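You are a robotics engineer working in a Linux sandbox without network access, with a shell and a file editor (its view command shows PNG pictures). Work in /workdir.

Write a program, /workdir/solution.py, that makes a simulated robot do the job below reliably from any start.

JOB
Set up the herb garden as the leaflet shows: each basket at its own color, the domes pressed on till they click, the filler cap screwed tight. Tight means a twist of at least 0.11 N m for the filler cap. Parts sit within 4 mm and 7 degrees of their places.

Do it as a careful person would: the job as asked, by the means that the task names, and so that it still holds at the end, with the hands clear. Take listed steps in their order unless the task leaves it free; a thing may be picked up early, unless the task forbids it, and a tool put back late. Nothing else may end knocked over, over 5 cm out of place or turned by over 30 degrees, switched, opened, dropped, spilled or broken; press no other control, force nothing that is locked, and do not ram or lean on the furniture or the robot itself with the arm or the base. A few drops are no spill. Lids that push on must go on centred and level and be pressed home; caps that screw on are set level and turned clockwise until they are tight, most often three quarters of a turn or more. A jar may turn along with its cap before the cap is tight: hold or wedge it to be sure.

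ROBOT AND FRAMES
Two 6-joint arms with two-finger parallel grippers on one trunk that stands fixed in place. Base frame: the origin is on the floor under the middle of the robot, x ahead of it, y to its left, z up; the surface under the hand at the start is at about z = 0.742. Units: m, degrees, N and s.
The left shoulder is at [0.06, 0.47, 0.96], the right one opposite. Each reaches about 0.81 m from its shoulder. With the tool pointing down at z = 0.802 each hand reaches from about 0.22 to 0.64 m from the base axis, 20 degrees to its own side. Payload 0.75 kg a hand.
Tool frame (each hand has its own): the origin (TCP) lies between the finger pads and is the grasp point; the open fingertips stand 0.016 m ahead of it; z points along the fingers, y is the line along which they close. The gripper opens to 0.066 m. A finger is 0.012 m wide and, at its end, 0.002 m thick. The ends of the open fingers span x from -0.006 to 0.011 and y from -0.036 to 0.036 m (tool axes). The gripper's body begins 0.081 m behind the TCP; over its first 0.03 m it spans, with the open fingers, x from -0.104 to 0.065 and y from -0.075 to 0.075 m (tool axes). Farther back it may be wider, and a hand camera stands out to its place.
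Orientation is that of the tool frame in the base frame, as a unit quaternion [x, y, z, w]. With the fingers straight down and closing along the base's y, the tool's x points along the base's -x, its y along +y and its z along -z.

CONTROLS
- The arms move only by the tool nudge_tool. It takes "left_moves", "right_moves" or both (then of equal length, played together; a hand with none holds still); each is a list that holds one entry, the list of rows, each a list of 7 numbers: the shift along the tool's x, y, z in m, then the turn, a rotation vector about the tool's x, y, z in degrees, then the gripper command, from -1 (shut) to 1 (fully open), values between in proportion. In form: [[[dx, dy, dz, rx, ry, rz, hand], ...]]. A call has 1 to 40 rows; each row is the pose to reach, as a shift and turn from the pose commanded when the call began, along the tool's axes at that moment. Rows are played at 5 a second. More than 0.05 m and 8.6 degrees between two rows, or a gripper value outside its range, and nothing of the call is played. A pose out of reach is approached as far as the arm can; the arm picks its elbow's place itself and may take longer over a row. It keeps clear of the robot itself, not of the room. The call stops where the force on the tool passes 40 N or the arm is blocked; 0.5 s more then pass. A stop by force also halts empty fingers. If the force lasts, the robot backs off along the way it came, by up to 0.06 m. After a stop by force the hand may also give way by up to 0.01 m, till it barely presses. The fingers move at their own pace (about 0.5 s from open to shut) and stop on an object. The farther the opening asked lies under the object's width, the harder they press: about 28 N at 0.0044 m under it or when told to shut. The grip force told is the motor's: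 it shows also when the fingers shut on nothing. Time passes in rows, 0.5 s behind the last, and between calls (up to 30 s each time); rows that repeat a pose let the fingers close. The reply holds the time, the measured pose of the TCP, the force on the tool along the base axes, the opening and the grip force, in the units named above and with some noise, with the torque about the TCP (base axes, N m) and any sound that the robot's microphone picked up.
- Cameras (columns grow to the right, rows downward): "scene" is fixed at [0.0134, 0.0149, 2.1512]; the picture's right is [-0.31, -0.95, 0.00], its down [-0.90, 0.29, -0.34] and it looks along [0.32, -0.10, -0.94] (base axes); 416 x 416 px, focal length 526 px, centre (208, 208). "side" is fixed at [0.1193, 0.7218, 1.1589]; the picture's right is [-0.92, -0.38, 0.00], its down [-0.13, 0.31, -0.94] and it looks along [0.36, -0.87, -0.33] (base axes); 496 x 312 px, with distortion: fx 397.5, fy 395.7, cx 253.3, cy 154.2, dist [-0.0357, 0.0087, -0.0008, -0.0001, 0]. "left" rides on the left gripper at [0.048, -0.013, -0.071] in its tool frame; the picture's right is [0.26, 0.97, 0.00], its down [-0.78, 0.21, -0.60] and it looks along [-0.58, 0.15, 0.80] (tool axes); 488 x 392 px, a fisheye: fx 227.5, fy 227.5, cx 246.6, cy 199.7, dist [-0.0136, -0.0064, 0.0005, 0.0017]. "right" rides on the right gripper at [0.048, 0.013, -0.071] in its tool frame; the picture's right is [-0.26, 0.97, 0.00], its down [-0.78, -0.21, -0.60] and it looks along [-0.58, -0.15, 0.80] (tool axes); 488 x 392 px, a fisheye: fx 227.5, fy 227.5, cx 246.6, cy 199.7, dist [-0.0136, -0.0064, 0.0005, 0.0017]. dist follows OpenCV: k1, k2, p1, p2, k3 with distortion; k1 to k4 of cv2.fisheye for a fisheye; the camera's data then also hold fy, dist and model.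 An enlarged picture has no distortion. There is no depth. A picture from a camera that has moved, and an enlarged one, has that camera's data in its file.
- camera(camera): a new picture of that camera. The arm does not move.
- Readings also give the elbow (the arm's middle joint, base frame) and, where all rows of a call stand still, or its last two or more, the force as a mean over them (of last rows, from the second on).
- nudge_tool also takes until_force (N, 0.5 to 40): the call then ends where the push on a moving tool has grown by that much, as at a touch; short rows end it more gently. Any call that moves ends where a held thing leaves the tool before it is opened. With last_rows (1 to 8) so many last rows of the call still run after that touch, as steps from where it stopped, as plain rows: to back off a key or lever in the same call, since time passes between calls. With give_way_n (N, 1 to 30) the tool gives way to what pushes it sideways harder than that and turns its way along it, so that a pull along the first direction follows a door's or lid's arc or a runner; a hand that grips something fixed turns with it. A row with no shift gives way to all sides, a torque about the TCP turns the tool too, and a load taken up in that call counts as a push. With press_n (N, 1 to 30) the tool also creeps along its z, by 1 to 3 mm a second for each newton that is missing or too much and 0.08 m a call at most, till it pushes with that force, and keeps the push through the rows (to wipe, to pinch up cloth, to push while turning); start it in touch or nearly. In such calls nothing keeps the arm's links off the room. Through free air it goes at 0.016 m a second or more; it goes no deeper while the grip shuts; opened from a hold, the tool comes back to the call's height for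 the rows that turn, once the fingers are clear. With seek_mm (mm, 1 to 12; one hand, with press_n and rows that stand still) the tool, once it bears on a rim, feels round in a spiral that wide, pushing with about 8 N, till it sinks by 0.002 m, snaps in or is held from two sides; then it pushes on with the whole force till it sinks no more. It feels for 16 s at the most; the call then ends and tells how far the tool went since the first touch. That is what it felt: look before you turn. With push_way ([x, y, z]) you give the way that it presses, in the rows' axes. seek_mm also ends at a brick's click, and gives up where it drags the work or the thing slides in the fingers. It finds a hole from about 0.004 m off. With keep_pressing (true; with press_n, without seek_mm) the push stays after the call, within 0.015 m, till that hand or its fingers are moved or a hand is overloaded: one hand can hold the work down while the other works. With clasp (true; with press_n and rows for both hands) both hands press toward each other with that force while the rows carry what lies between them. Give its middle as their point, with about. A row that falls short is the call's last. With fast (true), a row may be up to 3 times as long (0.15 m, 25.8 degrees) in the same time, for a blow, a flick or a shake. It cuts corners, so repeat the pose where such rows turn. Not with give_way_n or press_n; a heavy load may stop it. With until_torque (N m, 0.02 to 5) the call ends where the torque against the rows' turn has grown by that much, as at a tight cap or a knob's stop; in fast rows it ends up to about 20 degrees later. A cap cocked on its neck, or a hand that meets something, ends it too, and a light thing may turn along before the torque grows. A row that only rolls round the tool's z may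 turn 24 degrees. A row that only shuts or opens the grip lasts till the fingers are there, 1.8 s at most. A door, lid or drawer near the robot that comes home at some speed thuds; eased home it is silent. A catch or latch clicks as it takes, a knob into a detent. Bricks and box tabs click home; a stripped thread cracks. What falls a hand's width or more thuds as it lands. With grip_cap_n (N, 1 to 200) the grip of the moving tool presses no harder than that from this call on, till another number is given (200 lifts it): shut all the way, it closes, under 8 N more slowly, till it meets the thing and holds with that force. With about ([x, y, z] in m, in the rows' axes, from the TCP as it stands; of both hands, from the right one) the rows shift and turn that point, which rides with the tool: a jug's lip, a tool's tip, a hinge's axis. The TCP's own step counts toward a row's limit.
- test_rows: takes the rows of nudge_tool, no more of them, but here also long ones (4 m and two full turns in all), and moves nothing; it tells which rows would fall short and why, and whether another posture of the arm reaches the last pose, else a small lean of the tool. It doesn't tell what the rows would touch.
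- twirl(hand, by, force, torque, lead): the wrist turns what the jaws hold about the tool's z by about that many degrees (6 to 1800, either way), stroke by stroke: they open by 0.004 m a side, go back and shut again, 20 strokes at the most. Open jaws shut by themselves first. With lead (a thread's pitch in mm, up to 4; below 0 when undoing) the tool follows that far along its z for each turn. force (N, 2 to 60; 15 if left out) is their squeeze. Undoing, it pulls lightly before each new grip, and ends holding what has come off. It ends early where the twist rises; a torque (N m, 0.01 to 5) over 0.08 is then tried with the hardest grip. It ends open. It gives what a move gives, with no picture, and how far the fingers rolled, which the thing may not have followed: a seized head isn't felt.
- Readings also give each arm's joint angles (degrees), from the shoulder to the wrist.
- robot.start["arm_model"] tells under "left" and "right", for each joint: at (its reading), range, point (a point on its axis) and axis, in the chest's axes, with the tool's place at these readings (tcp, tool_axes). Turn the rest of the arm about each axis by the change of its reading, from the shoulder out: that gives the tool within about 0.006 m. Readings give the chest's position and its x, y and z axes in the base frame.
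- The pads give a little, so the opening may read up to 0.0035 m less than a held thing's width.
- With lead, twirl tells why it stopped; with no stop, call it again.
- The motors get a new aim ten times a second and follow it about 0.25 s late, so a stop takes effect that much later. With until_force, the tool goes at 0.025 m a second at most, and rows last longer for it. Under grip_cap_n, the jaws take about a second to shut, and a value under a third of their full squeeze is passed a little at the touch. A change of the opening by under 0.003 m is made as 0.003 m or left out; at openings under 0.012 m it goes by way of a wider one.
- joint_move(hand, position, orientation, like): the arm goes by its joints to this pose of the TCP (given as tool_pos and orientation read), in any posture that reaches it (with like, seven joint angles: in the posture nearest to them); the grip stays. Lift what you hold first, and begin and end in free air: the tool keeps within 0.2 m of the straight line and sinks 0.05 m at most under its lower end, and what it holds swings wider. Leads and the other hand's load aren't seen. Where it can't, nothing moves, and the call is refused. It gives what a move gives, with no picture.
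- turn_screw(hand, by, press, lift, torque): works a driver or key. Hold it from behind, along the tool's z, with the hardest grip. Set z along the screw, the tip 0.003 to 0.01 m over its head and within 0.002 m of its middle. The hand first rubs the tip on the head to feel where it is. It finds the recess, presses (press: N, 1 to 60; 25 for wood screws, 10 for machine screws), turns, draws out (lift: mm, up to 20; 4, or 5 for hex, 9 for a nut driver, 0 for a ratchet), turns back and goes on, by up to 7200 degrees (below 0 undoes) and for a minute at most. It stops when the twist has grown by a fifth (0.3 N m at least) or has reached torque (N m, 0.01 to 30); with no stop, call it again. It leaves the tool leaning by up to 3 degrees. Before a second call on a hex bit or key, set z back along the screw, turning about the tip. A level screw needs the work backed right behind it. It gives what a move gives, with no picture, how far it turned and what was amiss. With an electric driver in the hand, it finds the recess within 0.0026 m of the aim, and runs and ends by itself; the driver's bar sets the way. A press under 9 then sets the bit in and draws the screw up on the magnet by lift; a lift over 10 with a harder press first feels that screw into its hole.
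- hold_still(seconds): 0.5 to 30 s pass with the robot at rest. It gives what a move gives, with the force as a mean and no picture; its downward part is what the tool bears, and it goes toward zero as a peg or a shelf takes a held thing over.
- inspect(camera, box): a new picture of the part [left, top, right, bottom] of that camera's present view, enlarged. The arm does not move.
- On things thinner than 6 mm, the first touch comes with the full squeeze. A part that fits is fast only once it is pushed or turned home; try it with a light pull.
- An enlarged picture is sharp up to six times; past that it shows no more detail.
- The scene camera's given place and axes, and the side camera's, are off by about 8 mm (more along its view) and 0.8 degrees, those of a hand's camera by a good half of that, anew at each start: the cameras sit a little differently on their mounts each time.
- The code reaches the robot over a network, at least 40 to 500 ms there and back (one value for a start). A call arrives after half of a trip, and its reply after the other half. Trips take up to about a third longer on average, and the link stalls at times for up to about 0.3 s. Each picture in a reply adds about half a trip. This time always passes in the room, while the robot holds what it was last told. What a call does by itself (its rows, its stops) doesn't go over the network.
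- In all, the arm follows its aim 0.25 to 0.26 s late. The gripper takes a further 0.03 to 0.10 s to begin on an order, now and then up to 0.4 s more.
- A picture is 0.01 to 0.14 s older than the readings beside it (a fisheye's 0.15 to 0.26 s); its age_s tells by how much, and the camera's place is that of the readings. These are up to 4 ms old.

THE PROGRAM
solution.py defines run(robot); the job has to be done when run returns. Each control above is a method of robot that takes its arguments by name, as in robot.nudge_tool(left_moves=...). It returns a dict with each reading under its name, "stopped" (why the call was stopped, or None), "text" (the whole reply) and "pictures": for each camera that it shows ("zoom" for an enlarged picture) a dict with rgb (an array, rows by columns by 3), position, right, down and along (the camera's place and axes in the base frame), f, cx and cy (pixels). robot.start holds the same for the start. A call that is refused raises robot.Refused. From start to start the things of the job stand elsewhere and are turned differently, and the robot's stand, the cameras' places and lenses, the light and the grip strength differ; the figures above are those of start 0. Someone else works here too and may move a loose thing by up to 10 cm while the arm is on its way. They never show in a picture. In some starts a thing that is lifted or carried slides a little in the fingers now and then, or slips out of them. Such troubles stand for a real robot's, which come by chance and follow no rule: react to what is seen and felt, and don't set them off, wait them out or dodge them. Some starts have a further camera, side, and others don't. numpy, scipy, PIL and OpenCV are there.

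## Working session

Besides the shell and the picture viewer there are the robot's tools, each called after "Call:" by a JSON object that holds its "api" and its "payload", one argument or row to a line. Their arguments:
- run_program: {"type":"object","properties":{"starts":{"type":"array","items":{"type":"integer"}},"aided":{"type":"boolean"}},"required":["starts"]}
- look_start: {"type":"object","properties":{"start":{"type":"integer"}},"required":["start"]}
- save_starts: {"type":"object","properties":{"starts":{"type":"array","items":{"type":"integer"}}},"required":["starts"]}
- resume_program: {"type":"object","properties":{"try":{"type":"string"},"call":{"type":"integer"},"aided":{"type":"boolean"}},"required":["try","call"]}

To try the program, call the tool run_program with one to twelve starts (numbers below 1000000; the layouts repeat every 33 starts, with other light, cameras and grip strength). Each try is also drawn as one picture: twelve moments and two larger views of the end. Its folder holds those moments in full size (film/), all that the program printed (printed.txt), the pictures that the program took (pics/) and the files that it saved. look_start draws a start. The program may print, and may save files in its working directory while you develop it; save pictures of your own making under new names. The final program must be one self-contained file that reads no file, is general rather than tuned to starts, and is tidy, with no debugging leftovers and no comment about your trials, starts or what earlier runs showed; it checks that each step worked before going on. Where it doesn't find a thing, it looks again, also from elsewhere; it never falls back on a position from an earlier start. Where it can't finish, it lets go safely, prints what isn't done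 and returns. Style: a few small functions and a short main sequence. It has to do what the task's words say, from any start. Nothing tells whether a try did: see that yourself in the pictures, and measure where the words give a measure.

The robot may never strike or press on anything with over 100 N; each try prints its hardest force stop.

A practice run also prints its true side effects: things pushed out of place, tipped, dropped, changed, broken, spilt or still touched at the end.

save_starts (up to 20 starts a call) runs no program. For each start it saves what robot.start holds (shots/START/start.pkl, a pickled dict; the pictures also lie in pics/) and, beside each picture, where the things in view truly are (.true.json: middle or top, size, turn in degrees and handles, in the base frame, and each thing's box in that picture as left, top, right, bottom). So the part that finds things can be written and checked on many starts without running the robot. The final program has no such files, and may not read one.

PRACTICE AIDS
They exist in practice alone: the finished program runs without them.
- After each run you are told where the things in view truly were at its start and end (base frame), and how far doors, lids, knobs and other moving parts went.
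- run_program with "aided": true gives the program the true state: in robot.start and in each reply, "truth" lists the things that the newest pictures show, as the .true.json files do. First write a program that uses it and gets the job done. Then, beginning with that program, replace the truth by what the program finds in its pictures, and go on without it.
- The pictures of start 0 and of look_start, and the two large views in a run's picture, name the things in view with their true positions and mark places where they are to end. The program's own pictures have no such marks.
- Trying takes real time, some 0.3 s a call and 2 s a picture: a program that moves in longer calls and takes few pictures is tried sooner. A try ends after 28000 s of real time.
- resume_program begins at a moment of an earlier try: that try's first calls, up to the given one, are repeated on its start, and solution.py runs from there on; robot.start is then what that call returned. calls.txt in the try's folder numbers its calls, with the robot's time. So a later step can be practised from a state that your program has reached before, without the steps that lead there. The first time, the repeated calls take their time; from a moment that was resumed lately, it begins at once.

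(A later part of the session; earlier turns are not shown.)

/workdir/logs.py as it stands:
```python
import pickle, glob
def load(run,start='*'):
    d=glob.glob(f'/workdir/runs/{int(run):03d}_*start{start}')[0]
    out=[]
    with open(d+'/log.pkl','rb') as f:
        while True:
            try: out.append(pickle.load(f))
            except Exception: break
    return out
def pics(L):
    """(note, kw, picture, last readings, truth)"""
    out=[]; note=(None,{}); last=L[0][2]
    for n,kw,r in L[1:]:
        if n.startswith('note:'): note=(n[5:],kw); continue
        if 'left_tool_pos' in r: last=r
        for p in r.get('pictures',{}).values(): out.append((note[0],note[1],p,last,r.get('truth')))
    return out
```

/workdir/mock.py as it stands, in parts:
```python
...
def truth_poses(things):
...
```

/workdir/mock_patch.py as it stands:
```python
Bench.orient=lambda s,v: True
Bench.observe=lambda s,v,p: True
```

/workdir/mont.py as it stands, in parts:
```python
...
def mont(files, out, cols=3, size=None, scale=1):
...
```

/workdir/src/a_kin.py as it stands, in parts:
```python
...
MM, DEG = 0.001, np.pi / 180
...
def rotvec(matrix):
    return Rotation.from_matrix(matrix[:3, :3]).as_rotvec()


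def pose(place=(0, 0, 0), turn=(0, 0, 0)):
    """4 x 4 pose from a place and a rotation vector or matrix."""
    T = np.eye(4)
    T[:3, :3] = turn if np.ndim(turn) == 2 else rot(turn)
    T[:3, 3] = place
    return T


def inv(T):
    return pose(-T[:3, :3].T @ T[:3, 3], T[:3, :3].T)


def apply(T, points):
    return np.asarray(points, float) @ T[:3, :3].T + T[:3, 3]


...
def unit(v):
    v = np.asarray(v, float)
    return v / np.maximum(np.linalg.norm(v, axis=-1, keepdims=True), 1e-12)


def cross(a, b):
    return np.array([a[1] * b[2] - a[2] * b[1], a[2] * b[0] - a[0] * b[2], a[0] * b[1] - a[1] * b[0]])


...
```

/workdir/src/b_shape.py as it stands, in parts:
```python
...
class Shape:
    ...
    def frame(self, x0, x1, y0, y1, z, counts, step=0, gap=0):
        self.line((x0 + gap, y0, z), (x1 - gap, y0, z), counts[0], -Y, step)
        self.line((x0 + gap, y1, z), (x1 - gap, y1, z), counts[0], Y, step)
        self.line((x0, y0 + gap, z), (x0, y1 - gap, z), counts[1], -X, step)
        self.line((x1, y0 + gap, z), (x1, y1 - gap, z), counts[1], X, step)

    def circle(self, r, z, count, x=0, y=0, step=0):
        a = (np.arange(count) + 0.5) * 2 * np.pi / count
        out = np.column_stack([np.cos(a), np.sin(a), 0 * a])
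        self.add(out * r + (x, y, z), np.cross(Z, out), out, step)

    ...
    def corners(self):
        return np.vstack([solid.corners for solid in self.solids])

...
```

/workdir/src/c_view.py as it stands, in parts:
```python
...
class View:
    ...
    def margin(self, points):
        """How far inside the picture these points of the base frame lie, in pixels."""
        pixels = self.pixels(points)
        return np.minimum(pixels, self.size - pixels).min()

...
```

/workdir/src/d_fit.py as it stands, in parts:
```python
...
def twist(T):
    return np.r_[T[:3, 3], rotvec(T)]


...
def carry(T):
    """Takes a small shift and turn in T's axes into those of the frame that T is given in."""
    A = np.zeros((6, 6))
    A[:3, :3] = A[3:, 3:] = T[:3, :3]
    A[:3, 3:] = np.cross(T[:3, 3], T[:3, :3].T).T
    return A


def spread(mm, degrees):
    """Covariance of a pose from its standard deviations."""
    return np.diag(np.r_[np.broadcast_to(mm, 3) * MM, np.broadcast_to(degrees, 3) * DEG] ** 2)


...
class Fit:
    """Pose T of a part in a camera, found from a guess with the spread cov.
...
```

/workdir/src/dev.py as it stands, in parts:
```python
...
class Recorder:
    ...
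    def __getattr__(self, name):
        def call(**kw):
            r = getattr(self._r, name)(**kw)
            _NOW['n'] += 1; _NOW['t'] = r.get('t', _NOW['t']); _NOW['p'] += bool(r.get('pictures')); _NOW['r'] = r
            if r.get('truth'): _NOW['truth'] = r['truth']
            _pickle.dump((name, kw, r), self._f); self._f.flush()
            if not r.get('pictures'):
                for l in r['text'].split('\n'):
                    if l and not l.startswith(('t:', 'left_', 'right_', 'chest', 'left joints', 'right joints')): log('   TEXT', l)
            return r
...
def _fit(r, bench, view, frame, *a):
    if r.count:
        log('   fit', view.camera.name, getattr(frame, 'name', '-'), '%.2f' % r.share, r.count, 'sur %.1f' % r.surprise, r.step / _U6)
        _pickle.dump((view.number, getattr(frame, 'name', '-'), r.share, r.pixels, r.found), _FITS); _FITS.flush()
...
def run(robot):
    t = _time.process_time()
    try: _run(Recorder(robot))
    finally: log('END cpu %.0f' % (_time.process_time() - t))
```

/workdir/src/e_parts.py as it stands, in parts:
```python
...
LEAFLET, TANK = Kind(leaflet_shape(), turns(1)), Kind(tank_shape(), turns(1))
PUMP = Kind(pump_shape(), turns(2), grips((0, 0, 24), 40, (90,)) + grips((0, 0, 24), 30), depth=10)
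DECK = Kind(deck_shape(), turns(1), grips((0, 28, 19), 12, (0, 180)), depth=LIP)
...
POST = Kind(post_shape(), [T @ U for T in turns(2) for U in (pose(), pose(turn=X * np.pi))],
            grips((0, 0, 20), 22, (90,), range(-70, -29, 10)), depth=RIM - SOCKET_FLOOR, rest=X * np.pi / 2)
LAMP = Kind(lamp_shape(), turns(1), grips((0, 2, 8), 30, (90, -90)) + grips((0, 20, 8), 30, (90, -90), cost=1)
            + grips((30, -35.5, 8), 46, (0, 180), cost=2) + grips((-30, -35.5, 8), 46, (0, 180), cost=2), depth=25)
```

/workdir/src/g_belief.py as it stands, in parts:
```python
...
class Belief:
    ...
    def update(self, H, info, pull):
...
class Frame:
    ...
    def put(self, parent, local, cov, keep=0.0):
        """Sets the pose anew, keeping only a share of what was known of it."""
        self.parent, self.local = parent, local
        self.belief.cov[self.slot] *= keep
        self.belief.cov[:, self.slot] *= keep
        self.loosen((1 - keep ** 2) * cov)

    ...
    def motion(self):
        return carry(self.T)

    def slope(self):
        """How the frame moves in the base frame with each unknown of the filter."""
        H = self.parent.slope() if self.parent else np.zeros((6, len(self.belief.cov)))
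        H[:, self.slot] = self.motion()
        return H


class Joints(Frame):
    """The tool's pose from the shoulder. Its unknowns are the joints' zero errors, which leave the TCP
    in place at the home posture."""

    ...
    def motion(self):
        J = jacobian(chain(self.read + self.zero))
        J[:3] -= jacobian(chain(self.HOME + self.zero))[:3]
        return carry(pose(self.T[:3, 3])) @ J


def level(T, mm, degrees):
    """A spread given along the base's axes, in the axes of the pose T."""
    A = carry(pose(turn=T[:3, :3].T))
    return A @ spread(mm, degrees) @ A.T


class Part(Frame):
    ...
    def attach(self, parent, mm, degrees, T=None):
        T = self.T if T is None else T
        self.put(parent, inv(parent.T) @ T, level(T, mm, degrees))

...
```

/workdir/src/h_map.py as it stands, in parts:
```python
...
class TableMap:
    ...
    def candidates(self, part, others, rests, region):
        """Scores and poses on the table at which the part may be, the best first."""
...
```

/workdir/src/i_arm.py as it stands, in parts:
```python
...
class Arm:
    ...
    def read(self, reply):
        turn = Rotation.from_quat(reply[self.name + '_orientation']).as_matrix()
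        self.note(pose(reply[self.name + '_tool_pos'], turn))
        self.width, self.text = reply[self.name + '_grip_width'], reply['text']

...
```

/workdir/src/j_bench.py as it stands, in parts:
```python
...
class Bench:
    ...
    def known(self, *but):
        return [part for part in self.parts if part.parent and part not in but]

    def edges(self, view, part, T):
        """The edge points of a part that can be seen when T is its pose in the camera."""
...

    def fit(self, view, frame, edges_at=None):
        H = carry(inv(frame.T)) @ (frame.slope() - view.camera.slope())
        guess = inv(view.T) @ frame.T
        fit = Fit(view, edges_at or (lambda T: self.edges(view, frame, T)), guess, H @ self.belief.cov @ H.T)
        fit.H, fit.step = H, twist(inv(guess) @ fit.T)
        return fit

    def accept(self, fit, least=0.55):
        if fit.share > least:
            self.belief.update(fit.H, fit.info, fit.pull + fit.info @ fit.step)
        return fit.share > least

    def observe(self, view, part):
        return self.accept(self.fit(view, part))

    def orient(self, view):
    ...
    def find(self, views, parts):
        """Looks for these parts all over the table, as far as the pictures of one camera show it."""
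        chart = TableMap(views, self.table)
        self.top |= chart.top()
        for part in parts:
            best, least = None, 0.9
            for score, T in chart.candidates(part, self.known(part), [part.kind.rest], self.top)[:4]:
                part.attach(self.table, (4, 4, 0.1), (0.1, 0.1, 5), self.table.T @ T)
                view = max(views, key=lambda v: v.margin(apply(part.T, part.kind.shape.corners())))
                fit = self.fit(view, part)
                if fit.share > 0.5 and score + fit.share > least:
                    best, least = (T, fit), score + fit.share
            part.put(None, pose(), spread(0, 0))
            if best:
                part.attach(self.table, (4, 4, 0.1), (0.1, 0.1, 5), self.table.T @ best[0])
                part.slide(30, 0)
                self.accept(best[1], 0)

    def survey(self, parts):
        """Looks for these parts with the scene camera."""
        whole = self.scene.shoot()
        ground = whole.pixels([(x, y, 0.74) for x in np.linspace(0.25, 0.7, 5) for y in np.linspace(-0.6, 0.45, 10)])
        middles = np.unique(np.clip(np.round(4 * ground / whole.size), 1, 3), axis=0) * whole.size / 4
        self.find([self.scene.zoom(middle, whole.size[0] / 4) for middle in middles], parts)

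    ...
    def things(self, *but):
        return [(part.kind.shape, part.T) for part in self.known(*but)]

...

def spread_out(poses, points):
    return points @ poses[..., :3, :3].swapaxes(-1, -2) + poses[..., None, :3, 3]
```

Call:
{"api": "run_program", "payload": {
  "starts": [0,1,3,11]
}}

```text
start 0: the program ran to its end; ended at 72 s after 37 calls; force stops 0; side effects: none; picture: runs/009_start0/film.png
truly, at the start (base frame, m): herb garden tank middle [0.5, -0.164, 0.775], turned -95.0 degrees; garden pump middle [0.311, -0.258, 0.765], turned -159.0 degrees; herb garden deck middle [0.38, 0.162, 0.758], turned -94.0 degrees; green pod basket middle [0.219, -0.346, 0.767], turned -82.0 degrees; peat sponge middle [0.336, -0.202, 0.77], turned -164.0 degrees; yellow pod basket middle [0.257, -0.078, 0.767], turned -111.0 degrees; peat sponge middle [0.32, -0.147, 0.77], turned -79.0 degrees; blue pod basket middle [0.312, -0.342, 0.767], turned 9.0 degrees; peat sponge middle [0.389, -0.341, 0.77], turned 112.0 degrees; purple pod basket middle [0.237, -0.226, 0.767], turned -102.0 degrees; peat sponge middle [0.281, -0.576, 0.77], turned 72.0 degrees; orange pod basket middle [0.264, -0.156, 0.767], turned -14.0 degrees; peat sponge middle [0.612, -0.411, 0.77], turned 19.0 degrees; lamp post middle [0.306, -0.472, 0.75], turned -102.0 degrees; grow lamp middle [0.494, -0.518, 0.758], turned 79.0 degrees; filler cap middle [0.371, -0.416, 0.751], turned 23.0 degrees
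truly, at the end (base frame, m): herb garden tank middle [0.5, -0.164, 0.775], turned -95.0 degrees; garden pump middle [0.311, -0.258, 0.765], turned -159.0 degrees; herb garden deck middle [0.38, 0.162, 0.758], turned -94.0 degrees; green pod basket middle [0.219, -0.346, 0.767], turned -82.0 degrees; peat sponge middle [0.336, -0.202, 0.77], turned -164.0 degrees; yellow pod basket middle [0.257, -0.078, 0.767], turned -111.0 degrees; peat sponge middle [0.32, -0.147, 0.77], turned -79.0 degrees; blue pod basket middle [0.312, -0.342, 0.767], turned 9.0 degrees; peat sponge middle [0.389, -0.341, 0.77], turned 112.0 degrees; purple pod basket middle [0.237, -0.226, 0.767], turned -102.0 degrees; peat sponge middle [0.281, -0.576, 0.77], turned 72.0 degrees; orange pod basket middle [0.264, -0.156, 0.767], turned -14.0 degrees; peat sponge middle [0.612, -0.411, 0.77], turned 19.0 degrees; lamp post middle [0.306, -0.472, 0.75], turned -102.0 degrees; grow lamp middle [0.494, -0.518, 0.758], turned 79.0 degrees; filler cap middle [0.371, -0.416, 0.751], turned 23.0 degrees

start 1: the program crashed; ended at 63 s after 35 calls; force stops 0; side effects: none; picture: runs/009_start1/film.png
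truly, at the start (base frame, m): herb garden tank middle [0.467, 0.012, 0.78], turned -90.0 degrees; garden pump middle [0.592, -0.205, 0.77], turned 111.0 degrees; herb garden deck middle [0.292, 0.25, 0.763], turned -92.0 degrees; green pod basket middle [0.359, -0.219, 0.772], turned -141.0 degrees; peat sponge middle [0.318, -0.009, 0.775], turned -175.0 degrees; yellow pod basket middle [0.358, 0.057, 0.772], turned -2.0 degrees; peat sponge middle [0.522, 0.222, 0.775], turned -154.0 degrees; blue pod basket middle [0.348, -0.294, 0.772], turned -126.0 degrees; peat sponge middle [0.597, -0.021, 0.775], turned 35.0 degrees; purple pod basket middle [0.288, -0.115, 0.772], turned 132.0 degrees; peat sponge middle [0.369, -0.429, 0.775], turned 101.0 degrees; orange pod basket middle [0.255, -0.037, 0.772], turned -81.0 degrees; peat sponge middle [0.502, -0.193, 0.775], turned -126.0 degrees; lamp post middle [0.335, -0.361, 0.755], turned -95.0 degrees; grow lamp middle [0.559, -0.361, 0.763], turned 19.0 degrees; filler cap middle [0.429, -0.225, 0.756], turned -62.0 degrees
truly, at the end (base frame, m): herb garden tank middle [0.467, 0.012, 0.78], turned -90.0 degrees; garden pump middle [0.592, -0.205, 0.77], turned 111.0 degrees; herb garden deck middle [0.292, 0.25, 0.763], turned -92.0 degrees; green pod basket middle [0.359, -0.219, 0.772], turned -141.0 degrees; peat sponge middle [0.318, -0.009, 0.775], turned -175.0 degrees; yellow pod basket middle [0.358, 0.057, 0.772], turned -2.0 degrees; peat sponge middle [0.522, 0.222, 0.775], turned -154.0 degrees; blue pod basket middle [0.348, -0.294, 0.772], turned -126.0 degrees; peat sponge middle [0.597, -0.021, 0.775], turned 35.0 degrees; purple pod basket middle [0.288, -0.115, 0.772], turned 132.0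 degrees; peat sponge middle [0.369, -0.429, 0.775], turned 101.0 degrees; orange pod basket middle [0.255, -0.037, 0.772], turned -81.0 degrees; peat sponge middle [0.502, -0.193, 0.775], turned -126.0 degrees; lamp post middle [0.335, -0.361, 0.755], turned -95.0 degrees; grow lamp middle [0.559, -0.361, 0.763], turned 19.0 degrees; filler cap middle [0.429, -0.225, 0.756], turned -62.0 degrees
Traceback (most recent call last):
  File "solution.py", line 1301, in run
    try: _run(Recorder(robot))
         ~~~~^^^^^^^^^^^^^^^^^
  File "solution.py", line 1254, in run
    look_around(bench)
    ~~~~~~~~~~~^^^^^^^
  File "solution.py", line 1282, in g
    r = f(*a, **k); after(r, *a, **k); return r
  File "solution.py", line 1246, in look_around
    calibrate(bench, arm)
    ~~~~~~~~~^^^^^^^^^^^^
  File "solution.py", line 1220, in calibrate
    raise Trouble(f'the {arm.name} camera does not show the parts')
<run_path>.Trouble: the right camera does not show the parts

start 3: the program ran to its end; ended at 75 s after 44 calls; force stops 0; side effects: none; picture: runs/009_start3/film.png
truly, at the start (base frame, m): herb garden tank middle [0.475, -0.034, 0.77], turned 94.0 degrees; garden pump middle [0.449, -0.25, 0.76], turned -60.0 degrees; herb garden deck middle [0.285, 0.178, 0.753], turned -79.0 degrees; green pod basket middle [0.411, -0.324, 0.762], turned -53.0 degrees; peat sponge middle [0.363, -0.052, 0.765], turned -79.0 degrees; yellow pod basket middle [0.282, -0.027, 0.762], turned 74.0 degrees; peat sponge middle [0.618, -0.062, 0.765], turned 114.0 degrees; blue pod basket middle [0.428, -0.396, 0.762], turned 174.0 degrees; peat sponge middle [0.349, -0.119, 0.765], turned 6.0 degrees; purple pod basket middle [0.377, -0.167,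 0.762], turned -86.0 degrees; peat sponge middle [0.329, -0.284, 0.765], turned 7.0 degrees; orange pod basket middle [0.314, -0.216, 0.762], turned -82.0 degrees; peat sponge middle [0.47, -0.447, 0.765], turned -80.0 degrees; lamp post middle [0.356, -0.458, 0.745], turned -84.0 degrees; grow lamp middle [0.665, -0.346, 0.753], turned -56.0 degrees; filler cap middle [0.492, -0.369, 0.746], turned -167.0 degrees
truly, at the end (base frame, m): herb garden tank middle [0.475, -0.034, 0.77], turned 94.0 degrees; garden pump middle [0.449, -0.25, 0.76], turned -60.0 degrees; herb garden deck middle [0.285, 0.178, 0.753], turned -79.0 degrees; green pod basket middle [0.411, -0.324, 0.762], turned -53.0 degrees; peat sponge middle [0.363, -0.052, 0.765], turned -79.0 degrees; yellow pod basket middle [0.282, -0.027, 0.762], turned 74.0 degrees; peat sponge middle [0.618, -0.062, 0.765], turned 114.0 degrees; blue pod basket middle [0.428, -0.396, 0.762], turned 174.0 degrees; peat sponge middle [0.349, -0.119, 0.765], turned 6.0 degrees; purple pod basket middle [0.377, -0.167, 0.762], turned -86.0 degrees; peat sponge middle [0.329, -0.284, 0.765], turned 7.0 degrees; orange pod basket middle [0.314, -0.216, 0.762], turned -82.0 degrees; peat sponge middle [0.47, -0.447, 0.765], turned -80.0 degrees; lamp post middle [0.356, -0.458, 0.745], turned -84.0 degrees; grow lamp middle [0.665, -0.346, 0.753], turned -56.0 degrees; filler cap middle [0.492, -0.369, 0.746], turned -167.0 degrees

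start 11: the program ran to its end; ended at 65 s after 37 calls; force stops 0; side effects: none; picture: runs/009_start11/film.png
truly, at the start (base frame, m): herb garden tank middle [0.548, 0.122, 0.777], turned -79.0 degrees; garden pump middle [0.388, -0.085, 0.767], turned -74.0 degrees; herb garden deck middle [0.276, 0.302, 0.76], turned -86.0 degrees; green pod basket middle [0.387, -0.25, 0.769], turned -78.0 degrees; peat sponge middle [0.445, -0.097, 0.772], turned -144.0 degrees; yellow pod basket middle [0.299, 0.083, 0.769], turned -139.0 degrees; peat sponge middle [0.379, 0.066, 0.772], turned -106.0 degrees; blue pod basket middle [0.387, -0.16, 0.769], turned -96.0 degrees; peat sponge middle [0.525, -0.068, 0.772], turned 164.0 degrees; purple pod basket middle [0.311, -0.116, 0.769], turned -116.0 degrees; peat sponge middle [0.584, -0.079, 0.772], turned 146.0 degrees; orange pod basket middle [0.31, 0.016, 0.769], turned -76.0 degrees; peat sponge middle [0.33, -0.191, 0.772], turned 131.0 degrees; lamp post middle [0.383, -0.36, 0.752], turned -57.0 degrees; grow lamp middle [0.647, -0.284, 0.76], turned 162.0 degrees; filler cap middle [0.499, -0.154, 0.753], turned 95.0 degrees
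truly, at the end (base frame, m): herb garden tank middle [0.548, 0.122, 0.777], turned -79.0 degrees; garden pump middle [0.388, -0.085, 0.767], turned -74.0 degrees; herb garden deck middle [0.276, 0.302, 0.76], turned -86.0 degrees; green pod basket middle [0.387, -0.25, 0.769], turned -78.0 degrees; peat sponge middle [0.445, -0.097, 0.772], turned -144.0 degrees; yellow pod basket middle [0.299, 0.083, 0.769], turned -139.0 degrees; peat sponge middle [0.379, 0.066, 0.772], turned -106.0 degrees; blue pod basket middle [0.387, -0.16, 0.769], turned -96.0 degrees; peat sponge middle [0.525, -0.068, 0.772], turned 164.0 degrees; purple pod basket middle [0.311, -0.116, 0.769], turned -116.0 degrees; peat sponge middle [0.584, -0.079, 0.772], turned 146.0 degrees; orange pod basket middle [0.31, 0.016, 0.769], turned -76.0 degrees; peat sponge middle [0.33, -0.191, 0.772], turned 131.0 degrees; lamp post middle [0.383, -0.36, 0.752], turned -57.0 degrees; grow lamp middle [0.647, -0.284, 0.76], turned 162.0 degrees; filler cap middle [0.499, -0.154, 0.753], turned 95.0 degrees
```

```bash
cd /workdir && cat > chk.py <<'E'
"""found.pkl against the truth: chk.py run"""
from mock import *
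def compare(found,layout):
    TR=truth_poses(lay.things(layout)); o=[]
    for n,T in found:
        if T is None: o.append(n[:6]+':MISSING'); continue
        if n not in TR: continue
        U=min(TR[n],key=lambda U:np.linalg.norm((U-T)[:2,3])); d=(T-U)[:3,3]/MM
        K={'tank':TANK,'deck':DECK,'pump':PUMP,'post':POST,'lamp':LAMP}.get(n)
        a=min(np.linalg.norm(rotvec(inv(U)@T@A)) for A in K.alike)/DEG if K else 0
        o.append('%s %.0f,%.0f%s'%(n[:4],d[0],d[1],' %.0fd'%a if a>1.5 else '')+(' z%.0f'%d[2] if n=='tank' else ''))
    return '|'.join(o)+' domes %d'%sum(n=='dome' and T is not None for n,T in found)
if __name__=='__main__':
  for d in sorted(glob.glob('/workdir/runs/%03d_*'%int(sys.argv[1]))):
    s=int(d.split('start')[1])
    if os.path.exists(d+'/found.pkl'): print(s,compare(pickle.load(open(d+'/found.pkl','rb')),s%33))
E
python3 chk.py 9; ls runs/009_start0; cut -c1-150 runs/009_start0/dev.txt | head -70
```

```text
0 tank -1,-3 z-1|deck -1,-2|lamp -2,-3|post -2,-3|gree -2,-2|yell -2,-2|blue -2,-3|purp -2,-3|oran -2,-2|fill -2,-3|pump -2,-3|spon -2,-3|spon -2,-2|spon -2,-2|spon -2,-3|spon -2,-3 domes 5
11 tank -0,2 z-1|deck -1,2|lamp -1,1|post -1,2|gree -1,2|yell -1,2|blue -1,2|purp -1,2|oran -1,2|fill -1,2|pump -1,2|spon -1,2|spon -1,2|spon -0,1|spon -0,2|spon -1,2 domes 5
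3 tank 7,-7 z-3|deck 7,-7|lamp 9,-8|post 8,-7|gree 6,-8|yell 6,-8|blue 7,-9|purp 6,-7|oran 6,-7|fill 7,-8|pump 8,-7 2d|spon 7,-7|spon 6,-8|spon 6,-8|spon 7,-9|spon 7,-8 domes 5
calls.txt
dev.txt
film
film.png
fits.pkl
found.pkl
log.pkl
pics
printed.txt
solution.py
   0    0 p0    fit left - 0.98 132 sur 1.8 [0.6  0.97 6.97 0.12 0.23 0.01]
   0    0 p0    fit right - 1.00 132 sur 1.9 [-0.23 -4.72 -1.72  0.12 -0.15  0.24]
   2    3 p0    line left miss [ 0.   0.5 -1.1] [ 0.11 -0.   -0.  ] F [-5.7, 8.7, -2.8] w 65.9 () {}
   4    6 p0    line right miss [-1.2 -0.7 -1.8] [-0.11  0.11  0.  ] F [-5.6, -3.9, -5.4] w 65.9 () {}
   5   11 p0    travel left [0.21 0.58 1.08] miss [-0.6  0.2 -0.7] q [ 36. -33. 116.  -0.  96.   2.]
   6   14 p0    travel right [ 0.21 -0.58  1.08] miss [ 0.3 -0.3 -1.3] q [-36. -33. 116.   0.  97.  -2.]
  15   14 p9    fit scene leaflet 1.00 82 sur 1.9 [ 0.89  2.54 -2.02 -0.41 -0.44 -0.51]
  15   14 p9    fit scene leaflet 0.83 29 sur 1.4 [ -0.14  20.94 -16.54   0.71  -0.04  -0.24]
  15   14 p9    fit scene leaflet 0.68 46 sur 2.2 [ 22.78  30.   -18.97   0.96  -0.61   1.66]
  15   14 p9    fit scene leaflet 0.73 48 sur 2.2 [-6.23 39.77 -0.6   1.    0.18 -1.32]
  15   14 p9    fit scene tank 0.99 199 sur 1.6 [-11.16   8.03  -0.71  -0.     0.14   2.93]
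  15   14 p9    fit scene tank 0.76 195 sur 1.5 [11.   -6.85 -0.59  0.02 -0.14  2.94]
  15   14 p9    fit scene deck 0.50 332 sur 1.6 [10.7  -6.49  0.21 -0.07 -0.06  3.32]
  15   14 p9    fit scene deck 0.92 332 sur 1.7 [-10.51   6.92  -0.03   0.06   0.03   3.4 ]
  15   14 p9    fit scene lamp 0.78 256 sur 1.6 [11.77 -7.72 -0.83  0.03 -0.1  -2.97]
  15   14 p9    fit scene lamp 0.53 252 sur 1.6 [-8.4  12.05 -0.08  0.05  0.04 -3.  ]
  15   14 p9    fit scene post 0.94 114 sur 1.5 [11.83 -0.37  4.46 -0.01  2.67  0.06]
  15   14 p9    fit scene post 0.94 114 sur 1.5 [-11.83  -0.36  -4.45   0.01   2.68  -0.06]
  15   14 p9    fit scene post 0.68 114 sur 1.5 [ 9.24 -1.23 -5.62  0.07 -3.31  0.1 ]
  15   14 p9    fit scene post 0.67 114 sur 1.5 [-9.22 -1.24  5.57 -0.07 -3.34 -0.1 ]
  15   14 p9    fit scene green basket 0.93 114 sur 1.4 [ 9.33  6.26 -0.34  0.02 -0.06  0.26]
  15   14 p9    fit scene yellow basket 0.93 110 sur 1.5 [ 9.39  6.19 -0.11  0.03 -0.05  0.1 ]
  15   14 p9    fit scene blue basket 0.92 115 sur 1.3 [ 8.73  5.53 -0.2   0.01 -0.05  0.28]
  15   14 p9    fit scene blue basket 0.44 116 sur 2.0 [ 3.11 14.99 -0.38  0.07 -0.01  0.34]
  15   14 p9    fit scene purple basket 0.95 111 sur 1.3 [ 8.04  5.79 -0.25  0.03 -0.05  0.17]
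  15   14 p9    fit scene orange basket 0.96 108 sur 1.3 [ 8.02  5.48 -0.09  0.03 -0.04  0.13]
  15   14 p9    fit scene filler cap 0.97 65 sur 1.1 [ 6.16  5.8  -0.25  0.03 -0.03  0.26]
  15   14 p9    fit scene pump 0.90 84 sur 1.7 [ 9.45  2.42 -0.12 -0.   -0.05  5.88]
  15   14 p9    fit scene pump 0.90 84 sur 1.7 [-9.45 -2.43 -0.12  0.    0.05  5.86]
  15   14 p9    fit scene pump 0.89 84 sur 2.2 [ 9.75 -0.14 -0.13  0.01 -0.05 -8.31]
  15   14 p9    fit scene pump 0.89 84 sur 2.2 [-9.75  0.14 -0.13 -0.01  0.05 -8.31]
  15   14 p9    fit scene sponge 0.99 77 sur 1.3 [ 4.01  8.13 -0.37  0.   -0.04  0.24]
  15   14 p9    fit scene sponge 1.00 74 sur 1.2 [ 7.28  3.47 -0.18 -0.03 -0.08  0.14]
  15   14 p9    fit scene sponge 0.97 75 sur 1.1 [ 6.36  3.69 -0.1  -0.04 -0.05  0.18]
  15   14 p9    fit scene sponge 0.99 76 sur 1.1 [ 5.38  5.94 -0.11 -0.02 -0.05  0.27]
  15   14 p9    fit scene sponge 1.00 74 sur 1.2 [ 6.87  3.41 -0.16 -0.03 -0.07  0.12]
  15   14 p9    fit scene sponge 0.97 75 sur 1.1 [ 5.93  3.63 -0.09 -0.04 -0.04  0.16]
  15   14 p9    fit scene sponge 0.99 76 sur 1.1 [ 4.91  5.87 -0.1  -0.02 -0.05  0.26]
  15   14 p9    fit scene sponge 0.99 76 sur 1.0 [ 6.74  1.96  0.12 -0.02 -0.06  0.23]
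  15   14 p9    fit scene sponge 0.97 75 sur 1.0 [ 5.33  3.86 -0.09 -0.04 -0.03  0.16]
  15   14 p9    fit scene sponge 0.99 76 sur 1.1 [ 4.28  6.1  -0.1  -0.02 -0.04  0.25]
  15   14 p9    fit scene sponge 0.99 76 sur 0.9 [ 6.06  2.2   0.09 -0.02 -0.06  0.23]
  15   14 p9    fit scene sponge 0.26 76 sur 3.8 [32.09 -7.59 -0.12  0.01 -0.12 -1.2 ]
  15   14 p9    fit scene sponge 0.99 76 sur 1.1 [ 3.91  6.35 -0.1  -0.02 -0.04  0.25]
  15   14 p9    fit scene sponge 0.99 76 sur 0.8 [ 5.65  2.43  0.07 -0.02 -0.05  0.23]
  15   14 p9    fit scene sponge 0.30 76 sur 3.8 [32.15 -6.98 -0.09  0.01 -0.11 -1.21]
  15   14 p9    fit scene sponge 0.44 68 sur 1.7 [-7.25  9.03 -0.57  0.05  0.04 -0.03]
  15   14 p9    fit scene sponge 0.99 76 sur 0.8 [ 5.22  2.4   0.05 -0.02 -0.05  0.22]
  15   14 p9    fit scene sponge 0.29 76 sur 3.8 [31.99 -6.94 -0.1   0.01 -0.11 -1.21]
  15   14 p9    fit scene sponge 0.60 68 sur 0.8 [ 2.41 -4.84  0.27 -0.02 -0.01 -0.03]
  15   14 p9    fit scene dome 0.66 106 sur 1.5 [ 8.99  4.16  0.28  0.03 -0.03 -0.08]
  15   14 p9    fit scene dome 0.85 106 sur 1.2 [ 6.43  4.7   0.18  0.03 -0.02  0.07]
  15   14 p9    fit scene dome 0.72 107 sur 1.3 [ 7.1   4.03  0.13  0.03 -0.02 -0.01]
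  15   14 p9    fit scene dome 0.74 106 sur 1.8 [10.82  4.69  0.27  0.04 -0.03 -0.18]
  15   14 p9    fit scene dome 0.67 106 sur 1.5 [ 8.77  3.95  0.26  0.03 -0.02 -0.09]
  15   14 p9    fit scene dome 0.72 107 sur 1.2 [ 6.92  3.8   0.12  0.03 -0.02 -0.02]
  15   14 p9    fit scene dome 0.74 106 sur 1.7 [10.54  4.56  0.26  0.04 -0.03 -0.18]
  15   14 p9    fit scene dome 0.79 106 sur 1.5 [ 8.18  4.54  0.1   0.03 -0.02 -0.03]
  15   14 p9    fit scene dome 0.67 106 sur 1.5 [ 8.43  4.01  0.26  0.03 -0.02 -0.08]
  15   14 p9    fit scene dome 0.71 107 sur 1.2 [ 6.68  3.75  0.11  0.03 -0.02 -0.01]
  15   14 p9    fit scene dome 0.76 107 sur 1.4 [ 8.03  4.58  0.1   0.03 -0.02 -0.01]
  15   14 p9    fit scene dome 0.38 106 sur 0.2 [-0.64  1.4   0.03  0.   -0.    0.06]
  15   14 p9    fit scene dome 0.79 106 sur 1.4 [ 7.86  4.34  0.08  0.03 -0.02 -0.03]
  15   14 p9    fit scene dome 0.67 106 sur 1.4 [ 8.18  3.77  0.24  0.03 -0.02 -0.08]
  16   26 p9    travel left [0.34 0.04 0.98] miss [-0.51  1.    4.75] q [-57.  32.  57.   0.  90.  -0.]
  17   26 p10    fit left - 0.76 1332 sur 2.7 [-8.65 35.96 27.31  3.26  4.54 -0.85]
  17   26 p10    fit left deck 0.92 241 sur 1.7 [-1.26 -1.28 -2.54 -0.31 -0.29 -0.26]
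  17   26 p10    fit left yellow basket 0.96 114 sur 0.7 [-0.13 -0.18  0.85 -0.11  0.12  0.03]
  17   26 p10    fit left orange basket 0.95 85 sur 0.7 [-0.07  0.    0.67 -0.13  0.07 -0.01]
  17   26 p10    fit left dome 0.70 96 sur 0.6 [-0.04  0.19 -0.23  0.02  0.09 -0.01]
```

```bash
cd /workdir && for s in 0 3 11; do grep -E "ARM|table|END|fit (left|right) - " runs/009_start$s/dev.txt | cut -c1-190; done; echo; grep -vE "scene (sponge|dome)" runs/009_start1/dev.txt | cut -c11-120 | awk '!/fit (left|right) [a-z]/ || (NR%4==0)'
```

```text
   0    0 p0    fit left - 0.98 132 sur 1.8 [0.6  0.97 6.97 0.12 0.23 0.01]
   0    0 p0    fit right - 1.00 132 sur 1.9 [-0.23 -4.72 -1.72  0.12 -0.15  0.24]
  17   26 p10    fit left - 0.76 1332 sur 2.7 [-8.65 35.96 27.31  3.26  4.54 -0.85]
  28   52 p15    fit right - 0.87 1015 sur 1.5 [12.55 30.49  3.33  0.86  0.15 -3.31]
  37   72 p19 ARM left [-1.15  0.45 -0.32  2.68 -4.64 -2.48] [0.13 0.18 0.23 0.08 0.17 0.18] [-0.09 -0.43 -0.46  0.05  0.    0.  ]
  37   72 p19 ARM right [ 0.2   0.13 -0.02 -0.65 -0.27 -3.18] [0.13 0.17 0.17 0.07 0.12 0.17] [-1.36 -2.06  0.38 -0.08  0.06  0.  ]
  37   72 p19 table [ -0.    -0.   740.87  -0.01   0.04  -0.  ] missing []
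  37   72 p19 END cpu 5
   0    0 p0    fit left - 0.98 132 sur 2.6 [ 8.35 -6.52 -5.44 -0.05  0.03  0.25]
   0    0 p0    fit right - 1.00 132 sur 1.3 [ 0.33  1.33 -6.13  0.1  -0.08  0.04]
  16   24 p9    fit left - 0.52 1064 sur 1.8 [-11.89  12.24  13.47  -0.28   0.43  -2.09]
  18   28 p10    fit left - 0.50 508 sur 2.4 [-13.9   15.21  17.83   0.26   1.02  -1.8 ]
  20   32 p11    fit left - 0.61 317 sur 1.6 [-10.29  18.33  10.79   0.26   0.64  -1.95]
  27   51 p14    fit right - 0.81 1313 sur 2.8 [ 1.7  12.12  3.17 -3.05  1.4  -3.61]
  44   72 p26 ARM left [-0.28  0.79  0.01  0.84  0.11 -2.4 ] [0.16 0.22 0.27 0.12 0.19 0.21] [ 1.07 -1.87 -0.83  0.05 -0.07  0.  ]
  44   72 p26 ARM right [-0.81 -0.23  0.41  0.93 -4.2  -4.74] [0.14 0.2  0.23 0.08 0.14 0.18] [-0.94 -4.05  0.67 -0.07  0.2  -0.  ]
  44   72 p26 table [ -0.    -0.01 733.37  -0.11  -0.05   0.  ] missing []
  44   72 p26 END cpu 6
   0    0 p0    fit left - 0.99 132 sur 1.1 [-2.78  1.96 -0.2   0.04 -0.14 -0.08]
   0    0 p0    fit right - 1.00 132 sur 2.4 [-3.64 -7.02  3.85  0.25  0.09  0.05]
  17   22 p10    fit left - 0.56 1143 sur 2.1 [-20.68   3.57  25.82  -3.69   1.61  -2.7 ]
  28   45 p15    fit right - 0.83 1590 sur 1.8 [-6.55  0.83 17.67  0.13  2.09 -1.02]
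  37   65 p19 ARM left [-1.42  0.13  0.1   4.9  -1.22 -4.72] [0.12 0.17 0.18 0.08 0.12 0.17] [-0.43  0.55  0.23  0.07  0.03  0.  ]
  37   65 p19 ARM right [ 0.51  0.26  0.21 -1.59 -1.49 -0.64] [0.12 0.16 0.2  0.08 0.15 0.17] [-0.67  1.9  -0.25 -0.06 -0.04  0.  ]
  37   65 p19 table [  0.    -0.   742.81   0.06   0.03   0.  ] missing []
  37   65 p19 END cpu 6

p0    fit left - 0.97 132 sur 2.9 [-11.69   1.62  13.     0.32  -0.11  -0.12]
p0    fit right - 0.99 132 sur 2.2 [ 2.31  0.34 -7.98  0.21  0.29 -0.22]
p0    line left miss [-0.3  0.8 -1.6] [0.23 0.23 0.  ] F [-4.2, 5.5, -5.2] w 66.0 () {}
p0    line right miss [ 0.2  0.3 -2. ] [ 0. -0.  0.] F [-4.7, -7.5, -4.2] w 66.0 () {}
p0    travel left [0.21 0.58 1.08] miss [ 0.4 -1.   0.3] q [ 36. -33. 116.  -0.  97.   2.]
p0    travel right [ 0.21 -0.58  1.08] miss [ 1.   0.4 -0.4] q [-36. -33. 116.   0.  97.  -2.]
p8    fit scene leaflet 0.94 83 sur 2.5 [-15.76   0.32 -24.87  -0.28   0.41  -4.17]
p8    fit scene leaflet 0.55 49 sur 1.2 [  5.98   5.64 -12.09   0.19  -0.13   3.27]
p8    fit scene leaflet 0.36 53 sur 1.4 [-17.68  -2.7   -0.43  -0.06   0.65  -1.57]
p8    fit scene leaflet 0.48 29 sur 3.2 [-40.47   4.52  18.97   0.14   1.37   4.04]
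p8    fit scene tank 0.73 202 sur 0.8 [ 5.08  4.    0.15  0.   -0.06 -0.36]
p8    fit scene tank 0.52 199 sur 0.5 [-1.93 -2.78  0.28 -0.01  0.04  0.02]
p8    fit scene deck 0.42 332 sur 0.5 [-3.55 -2.03 -0.15 -0.01  0.04 -0.81]
p8    fit scene deck 0.69 332 sur 0.7 [ 1.75 -0.53  0.58 -0.05  0.08 -1.41]
p8    fit scene lamp 0.63 291 sur 2.3 [  0.91 -17.38   3.12  -0.32   0.03  -2.78]
p8    fit scene lamp 0.45 285 sur 2.5 [ 0.22 18.16  4.05  0.36 -0.07 -3.35]
p8    fit scene post 0.83 114 sur 1.3 [-9.34  0.75  4.02 -0.02  2.61 -0.08]
p8    fit scene post 0.83 114 sur 1.3 [ 9.34  0.75 -4.02  0.02  2.61  0.08]
p8    fit scene post 0.65 85 sur 2.2 [-15.25   1.41 -10.88   0.01  -0.12  -0.14]
p8    fit scene post 0.65 85 sur 2.2 [15.25  1.4  10.94 -0.01 -0.12  0.14]
p8    fit scene green basket 0.88 115 sur 1.1 [ 0.72 -8.24  0.5  -0.08  0.01  0.17]
p8    fit scene yellow basket 0.94 111 sur 0.3 [ 1.03 -1.08  0.13 -0.02 -0.01  0.01]
p8    fit scene yellow basket 0.27 95 sur 1.4 [11.56 -0.2   0.51  0.02 -0.04 -0.36]
p8    fit scene blue basket 0.88 115 sur 1.2 [ 0.23 -9.1   0.69 -0.09  0.    0.17]
p8    fit scene blue basket 0.47 109 sur 0.9 [ 5.81 -3.6   0.25 -0.04 -0.02  0.14]
p8    fit scene purple basket 0.87 114 sur 0.5 [ 0.17 -4.01  0.19 -0.03  0.01  0.1 ]
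p8    fit scene orange basket 0.87 114 sur 0.3 [-0.03 -2.05  0.1  -0.02  0.    0.06]
p8    fit scene filler cap 0.98 65 sur 0.9 [ 2.78 -5.52  0.11 -0.03 -0.01  0.11]
p8    fit scene pump 0.88 84 sur 2.8 [-5.57 -5.4   0.26 -0.    0.03 13.04]
p8    fit scene pump 0.87 84 sur 2.8 [ 5.57  5.4   0.26  0.   -0.03 13.03]
p8    fit scene pump 0.85 84 sur 3.4 [ -7.52  -1.87   0.21  -0.     0.02 -15.89]
p8    fit scene pump 0.86 84 sur 3.4 [  7.52   1.88   0.21   0.    -0.02 -15.91]
p8    travel left [0.39 0.07 0.97] miss [-1.31 -1.48 -2.82] q [-51.  34.  56.   0.  90.  -0.]
p9    fit left - 0.73 1601 sur 2.2 [ 4.03 24.87  7.15  0.09 -0.14 -2.76]
p9    fit left deck 0.41 96 sur 1.7 [ 0.49  1.   -1.31  0.15 -0.11 -0.06]
p9    fit left sponge 0.99 75 sur 1.6 [ 0.38 -0.03 -0.02 -0.07  0.07 -0.01]
p9    fit left dome 0.78 97 sur 0.3 [-0.05 -0.   -0.06  0.    0.   -0.01]
p9    travel left [0.34 0.32 0.93] miss [-0.89  0.48 -1.69] q [-27.  -2. 117.   0.  64.   4.]
p10    fit left deck 0.85 290 sur 5.7 [ 0.16  8.78  5.05  0.05 -0.32  0.18]
p10    fit left dome 0.68 95 sur 0.6 [-0.07 -0.11 -0.06  0.    0.   -0.01]
p10    travel left [0.39 0.31 0.9 ] miss [-0.43  0.85  0.47] q [-19.  13. 107. -14.  68. -52.]
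p11    fit left tank 0.95 48 sur 1.3 [ 0.31 -1.13  0.36 -0.08 -0.09 -0.04]
p11    fit left dome 0.66 101 sur 0.6 [-0.02 -0.11 -0.03  0.    0.01 -0.  ]
p11    travel left [0.34 0.   0.91] miss [ 0.08  1.87 -3.33] q [-65.  36.  69.  20.  68. -69.]
p12    fit left tank 0.90 164 sur 2.1 [ 0.32  0.97  1.42  0.3  -0.08  0.02]
p12    fit left purple basket 0.81 27 sur 1.1 [ 0.17  0.18 -0.09 -0.01 -0.01 -0.01]
p12    fit left sponge 0.95 58 sur 0.9 [ 0.12  0.07  0.13 -0.01 -0.01  0.  ]
p12    fit left dome 0.92 25 sur 0.5 [-0.04  0.01 -0.1  -0.01  0.02 -0.03]
p12    travel left [0.43 0.11 0.88] miss [ 1.05 -0.68  0.81] q [-37.  26.  91. -23.  46.  59.]
p13    fit left deck 0.00 15 sur 0.1 [ 0.03 -0.   -0.   -0.   -0.    0.  ]
p13    fit left sponge 0.97 72 sur 2.0 [ 0.22 -0.25  0.02 -0.02 -0.    0.04]
p13    travel left [0.21 0.58 1.08] miss [ 0.61 -0.87 -0.71] q [ 37. -33. 116.  -0.  97.   5.]
p13    travel right [ 0.39 -0.07  0.98] miss [-1.37 -0.78  0.4 ] q [51. 33. 57.  0. 91. -0.]
p14    fit right - 0.43 1582 sur 2.1 [ 17.37 -27.21 -19.46  -1.77  -2.66   2.86]
p14    travel right [ 0.34 -0.32  0.94] miss [ 0.22 -1.53 -0.6 ] q [ 28.  -3. 116.   0.  66.  -1.]
p15    fit right - 0.37 1239 sur 2.2 [-12.99 -39.96 -24.57  -2.3   -2.08   4.77]
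p15    travel right [ 0.39 -0.31  0.91] miss [-1.    0.03  0.37] q [ 19.  12. 106.  14.  70.  56.]
p16    fit right - 0.54 725 sur 2.5 [-11.72 -31.08 -23.01  -0.64  -2.41   4.17]
p16    travel right [0.34 0.   0.92] miss [-2.78  0.61 -3.16] q [ 66.  37.  65. -19.  71.  71.]
p17    fit right - 0.52 1432 sur 2.1 [ 19.04 -15.58 -18.76  -1.21  -3.65   3.1 ]
p17    travel right [ 0.43 -0.1   0.89] miss [-0.16  0.9  -2.02] q [ 38.  27.  89.  23.  47. -55.]
p18    fit right - 0.39 749 sur 2.6 [  0.72 -45.7  -14.27  -1.95  -1.37   4.96]
p18 END cpu 5
```

```bash
cd /workdir && python3 - <<'E'
import re
s=open('src/j_bench.py').read()
a=s.index("    def fit(self, view, frame"); b=s.index("    def observe(")
s=s[:a]+'''    def fit(self, view, frame, edges_at=None):
        H = frame.slope_in(view.camera)
        fit = Fit(view, edges_at or (lambda T: self.edges(view, frame, T)), inv(view.T) @ frame.T,
                  H @ self.belief.cov @ H.T + slack(inv(view.T) @ frame.T))
        fit.view, fit.frame = view, frame
        return fit

    def accept(self, fit, least=0.55):
        if fit.share > least:
            step = twist(inv(fit.frame.T) @ fit.view.T @ fit.T)
            trust = np.linalg.inv(np.eye(6) + fit.info @ slack(fit.T))
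            self.belief.update(fit.frame.slope_in(fit.view.camera), trust @ fit.info, trust @ (fit.pull + fit.info @ step))
        return fit.share > least

'''+s[b:]
a=s.index("        for part in parts:\n            best, least"); b=s.index("    def survey(")
s=s[:a]+'''        fits = []
        for part in parts:
            best, least = None, 0.9
            for score, T in chart.candidates(part, self.known(part), [part.kind.rest], self.top)[:4]:
                part.attach(self.table, (4, 4, 0.1), (0.1, 0.1, 5), self.table.T @ T)
                fit = self.fit(max(views, key=lambda view: view.margin(apply(part.T, part.kind.shape.corners()))), part)
                if fit.share > 0.5 and score + fit.share > least:
                    best, least = (T, fit), score + fit.share
            part.put(None, pose(), spread(0, 0))
            if best:
                part.attach(self.table, (100, 100, 0.1), (0.1, 0.1, 20), self.table.T @ best[0])
                fits.append(best[1])
        for fit in fits:
            self.accept(fit, 0)

'''+s[b:]
s=s.replace('''def spread_out(''','''def slack(T):
    """What a single picture cannot tell of a part whose pose in the camera is T."""
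    far = np.linalg.norm(T[:3, 3])
    sight = pose(turn=cross(unit(T[:3, 3]), Z))
    return level(sight @ T, (0.1 + 0.6 * far, 0.1 + 0.6 * far, 2 * far + 6 * far ** 2), (1.2 * far, 1.2 * far, 0.3 * far))


def spread_out(''')
open('src/j_bench.py','w').write(s)
s=open('src/g_belief.py').read()
s=s.replace('''        H[:, self.slot] = self.motion()
        return H
''','''        H[:, self.slot] = self.motion()
        return H

    def slope_in(self, other):
        """The same as seen from another frame, along this frame's own axes."""
        return carry(inv(self.T)) @ (self.slope() - other.slope())
''')
open('src/g_belief.py','w').write(s)
E
cat > replay.py <<'E'
"""replay.py run start : runs the present sources on a recorded log (replies in order, by method)"""
import sys,os
from chk import *
import logs
class Replay:
    Refused=Exception
    def __init__(self,L): self.start=L[0][2]; self.L=L; self.i=0
    def __getattr__(self,name):
        def call(**kw):
            for j in range(self.i+1,len(self.L)):
                if self.L[j][0]==name: self.i=j; return self.L[j][2]
            raise EOFError
        return call
os.makedirs('/workdir/rp',exist_ok=True); os.chdir('/workdir/rp')
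exec(compile(open('/workdir/src/dev.py').read(),'dev','exec'))
L=logs.load(sys.argv[1],sys.argv[2])
if len(sys.argv)>3: exec(sys.argv[3])
try: run(Replay(L))
except EOFError: print('log ended')
os.chdir('/workdir')
if os.path.exists('rp/found.pkl'): print(compare(pickle.load(open('rp/found.pkl','rb')),int(sys.argv[2])%33)); os.remove('rp/found.pkl')
E
for s in 0 1 3 11; do python3 replay.py 9 $s 2>&1 | tail -3; grep -E "ARM|table|fit (left|right) - " rp/dev.txt | tail -n +3| cut -c1-190; done
```

```text
  File "dev", line 28, in g
  File "dev", line 32, in _fit
AttributeError: 'Fit' object has no attribute 'step'
  File "dev", line 28, in g
  File "dev", line 32, in _fit
AttributeError: 'Fit' object has no attribute 'step'
  File "dev", line 28, in g
  File "dev", line 32, in _fit
AttributeError: 'Fit' object has no attribute 'step'
  File "dev", line 28, in g
  File "dev", line 32, in _fit
AttributeError: 'Fit' object has no attribute 'step'
```

```bash
cd /workdir && sed -i 's|r.step / _U6|twist(inv(frame.T) @ view.T @ r.T) / _U6|' src/dev.py; for s in 0 1 3 11; do python3 replay.py 9 $s 2>&1 | tail -3; grep -E "ARM|table|fit (left|right) - " rp/dev.txt | tail -n +3| cut -c1-190; done
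```

```text
  17   26 p10    fit left - 0.80 1331 sur 2.6 [-9.72 35.   29.18  2.78  4.46 -1.33]
  28   52 p15    fit right - 0.79 1015 sur 1.2 [12.46 32.59  1.93  0.84  0.   -3.29]
log ended
  16   23 p9    fit left - 0.82 1598 sur 2.5 [-1.14 30.34  5.34 -0.34 -0.31 -2.97]
  27   48 p14    fit right - 0.77 1567 sur 2.0 [ 12.95 -15.2  -21.84  -2.52  -2.73   1.55]
  16   24 p9    fit left - 0.62 1252 sur 2.3 [-6.6  22.   11.52 -1.08  0.87 -2.23]
  27   51 p14    fit right - 0.87 1427 sur 2.0 [ 5.02  7.26  3.27 -3.36  1.75 -3.56]
  17   22 p10    fit left - 0.45 1164 sur 2.1 [-28.67  16.11  28.1   -3.11   2.35  -4.34]
  19   25 p11    fit left - 0.25 1168 sur 1.0 [-4.79 14.38 -4.96  0.26 -1.06 -1.79]
  21   28 p12    fit left - 0.18 835 sur 1.8 [  7.74 -27.5   35.1   -0.86   2.86   3.42]
  23   31 p13    fit left - 0.59 935 sur 2.3 [-12.17   6.7   19.67  -0.9    2.72  -1.52]
  28   45 p15    fit right - 0.81 1596 sur 1.2 [-6.12  3.18 14.35  0.34  1.87 -1.16]
```

```bash
cd /workdir && python3 - <<'E'
s=open('replay.py').read()
s=s.replace("exec(compile(open('/workdir/src/dev.py').read(),'dev','exec'))","import mock; G=vars(mock); exec(compile(open('/workdir/src/dev.py').read(),'dev','exec'),G)").replace("exec(sys.argv[3])","exec(sys.argv[3],G)").replace("try: run(","try: G['run'](")
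open('replay.py','w').write(s)
E
cat > show.py <<'E'
"""show.py run start p1,p2.. [cols] [scale] [fits dir] : pictures with the fitted outlines (green found, red not)"""
import sys,pickle,glob,cv2,numpy as np,logs,mont
run,start,ps=sys.argv[1:4]; cols=int(sys.argv[4]) if len(sys.argv)>4 else 2; sc=float(sys.argv[5]) if len(sys.argv)>5 else 1.5
d=sys.argv[6] if len(sys.argv)>6 else glob.glob(f'runs/{int(run):03d}_*start{start}')[0]
P=[list(r['pictures'].values())[0] for n,k,r in logs.load(run,start)[1:] if r.get('pictures')]
F=[]
if d!='-':
  f=open(d+'/fits.pkl','rb')
  while True:
    try: F.append(pickle.load(f))
    except Exception: break
ims=[]
for p in ps.split(','):
    crop=p.endswith('c'); p=int(p.rstrip('c')); s=sc*(2 if crop else 1)
    im=cv2.resize(np.uint8(P[p-1]['rgb'])[:,:,::-1],None,fx=s,fy=s,interpolation=cv2.INTER_CUBIC)
    for n,name,share,px,found in F:
        if n==p:
            for q,ok in zip(px,found): cv2.circle(im,tuple(int(a) for a in ((q+0.5)*s-0.5)*16),13,(0,255,0) if ok>.5 else (0,0,255),-1,cv2.LINE_AA,4)
    if crop: h,w=im.shape[:2]; im=im[h//4:h*3//4,w//4:w*3//4].copy()
    cv2.putText(im,str(p),(3,16),0,.6,(0,255,255),2); ims.append(im)
mont.mont(ims,'v/a.png',cols)
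E
for s in 0 1 3 11; do python3 replay.py 9 $s 2>&1 | tail -3; grep -E "ARM|table" rp/dev.txt | cut -c1-190; done; python3 show.py 9 11 10,11 2 1.6 rp
```

```text
tank 1,-2 z-3|deck -0,0|lamp 1,-5|post -1,-3|gree -1,-2|yell -1,-1|blue -0,-3|purp -1,-2|oran -0,-1|fill 0,-3|pump -1,-3|spon -0,-5|spon -0,-1|spon -1,-2|spon 0,-4|spon 3,-4 domes 5
  37   72 p19 ARM left [-1.06  0.41 -0.19  2.78 -4.9  -2.54] [0.15 0.19 0.26 0.09 0.18 0.19] [-0.47  1.31 -0.44  0.1  -0.    0.  ]
  37   72 p19 ARM right [ 0.15  0.29 -0.02 -0.68 -0.51 -3.29] [0.16 0.19 0.2  0.08 0.14 0.19] [-0.56 -1.84  0.39 -0.05  0.02  0.  ]
  37   72 p19 table [ -0.    -0.   739.28   0.01  -0.    -0.  ] missing []
log ended
tank 2,-4 z-0|deck 2,-3|lamp 2,-6|post -1,-4|gree -0,-4|yell 1,-3|blue 0,-5|purp 0,-3|oran -0,-3|fill -0,-5|pump 1,-4|spon 2,-4|spon 1,-4|spon -0,-4|spon 0,-6|spon 1,-4 domes 5
  44   72 p26 ARM left [-0.53  0.09  0.03  1.34  1.6  -2.29] [0.14 0.18 0.24 0.09 0.17 0.18] [ 1.58 -1.44 -0.75 -0.03 -0.01 -0.  ]
  44   72 p26 ARM right [-0.26 -0.04 -0.29  0.98 -3.65 -3.7 ] [0.14 0.18 0.22 0.08 0.15 0.18] [ 0.67 -3.78  0.65 -0.03  0.05 -0.  ]
  44   72 p26 table [  0.     0.   735.7   -0.03  -0.09   0.  ] missing []
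tank 1,3 z-1|deck -2,2|lamp 2,-0|post 0,-0|gree 0,-0|yell -1,2|blue 0,1|purp -0,1|oran -1,1|fill 1,1|pump -0,1|spon -0,0|spon 0,1|spon 1,1|spon 0,3|spon 1,1 domes 5
  37   65 p19 ARM left [-1.26 -0.37 -0.01  5.16 -1.25 -4.83] [0.2  0.24 0.28 0.12 0.2  0.27] [-1.06  1.95  0.01 -0.06  0.11 -0.  ]
  37   65 p19 ARM right [ 0.6   0.01  0.34 -1.72 -1.77 -0.63] [0.15 0.18 0.23 0.09 0.17 0.18] [-0.18 -0.05 -0.03 -0.07  0.01  0.  ]
  37   65 p19 table [ -0.    -0.   741.8    0.18  -0.06  -0.  ] missing []
```

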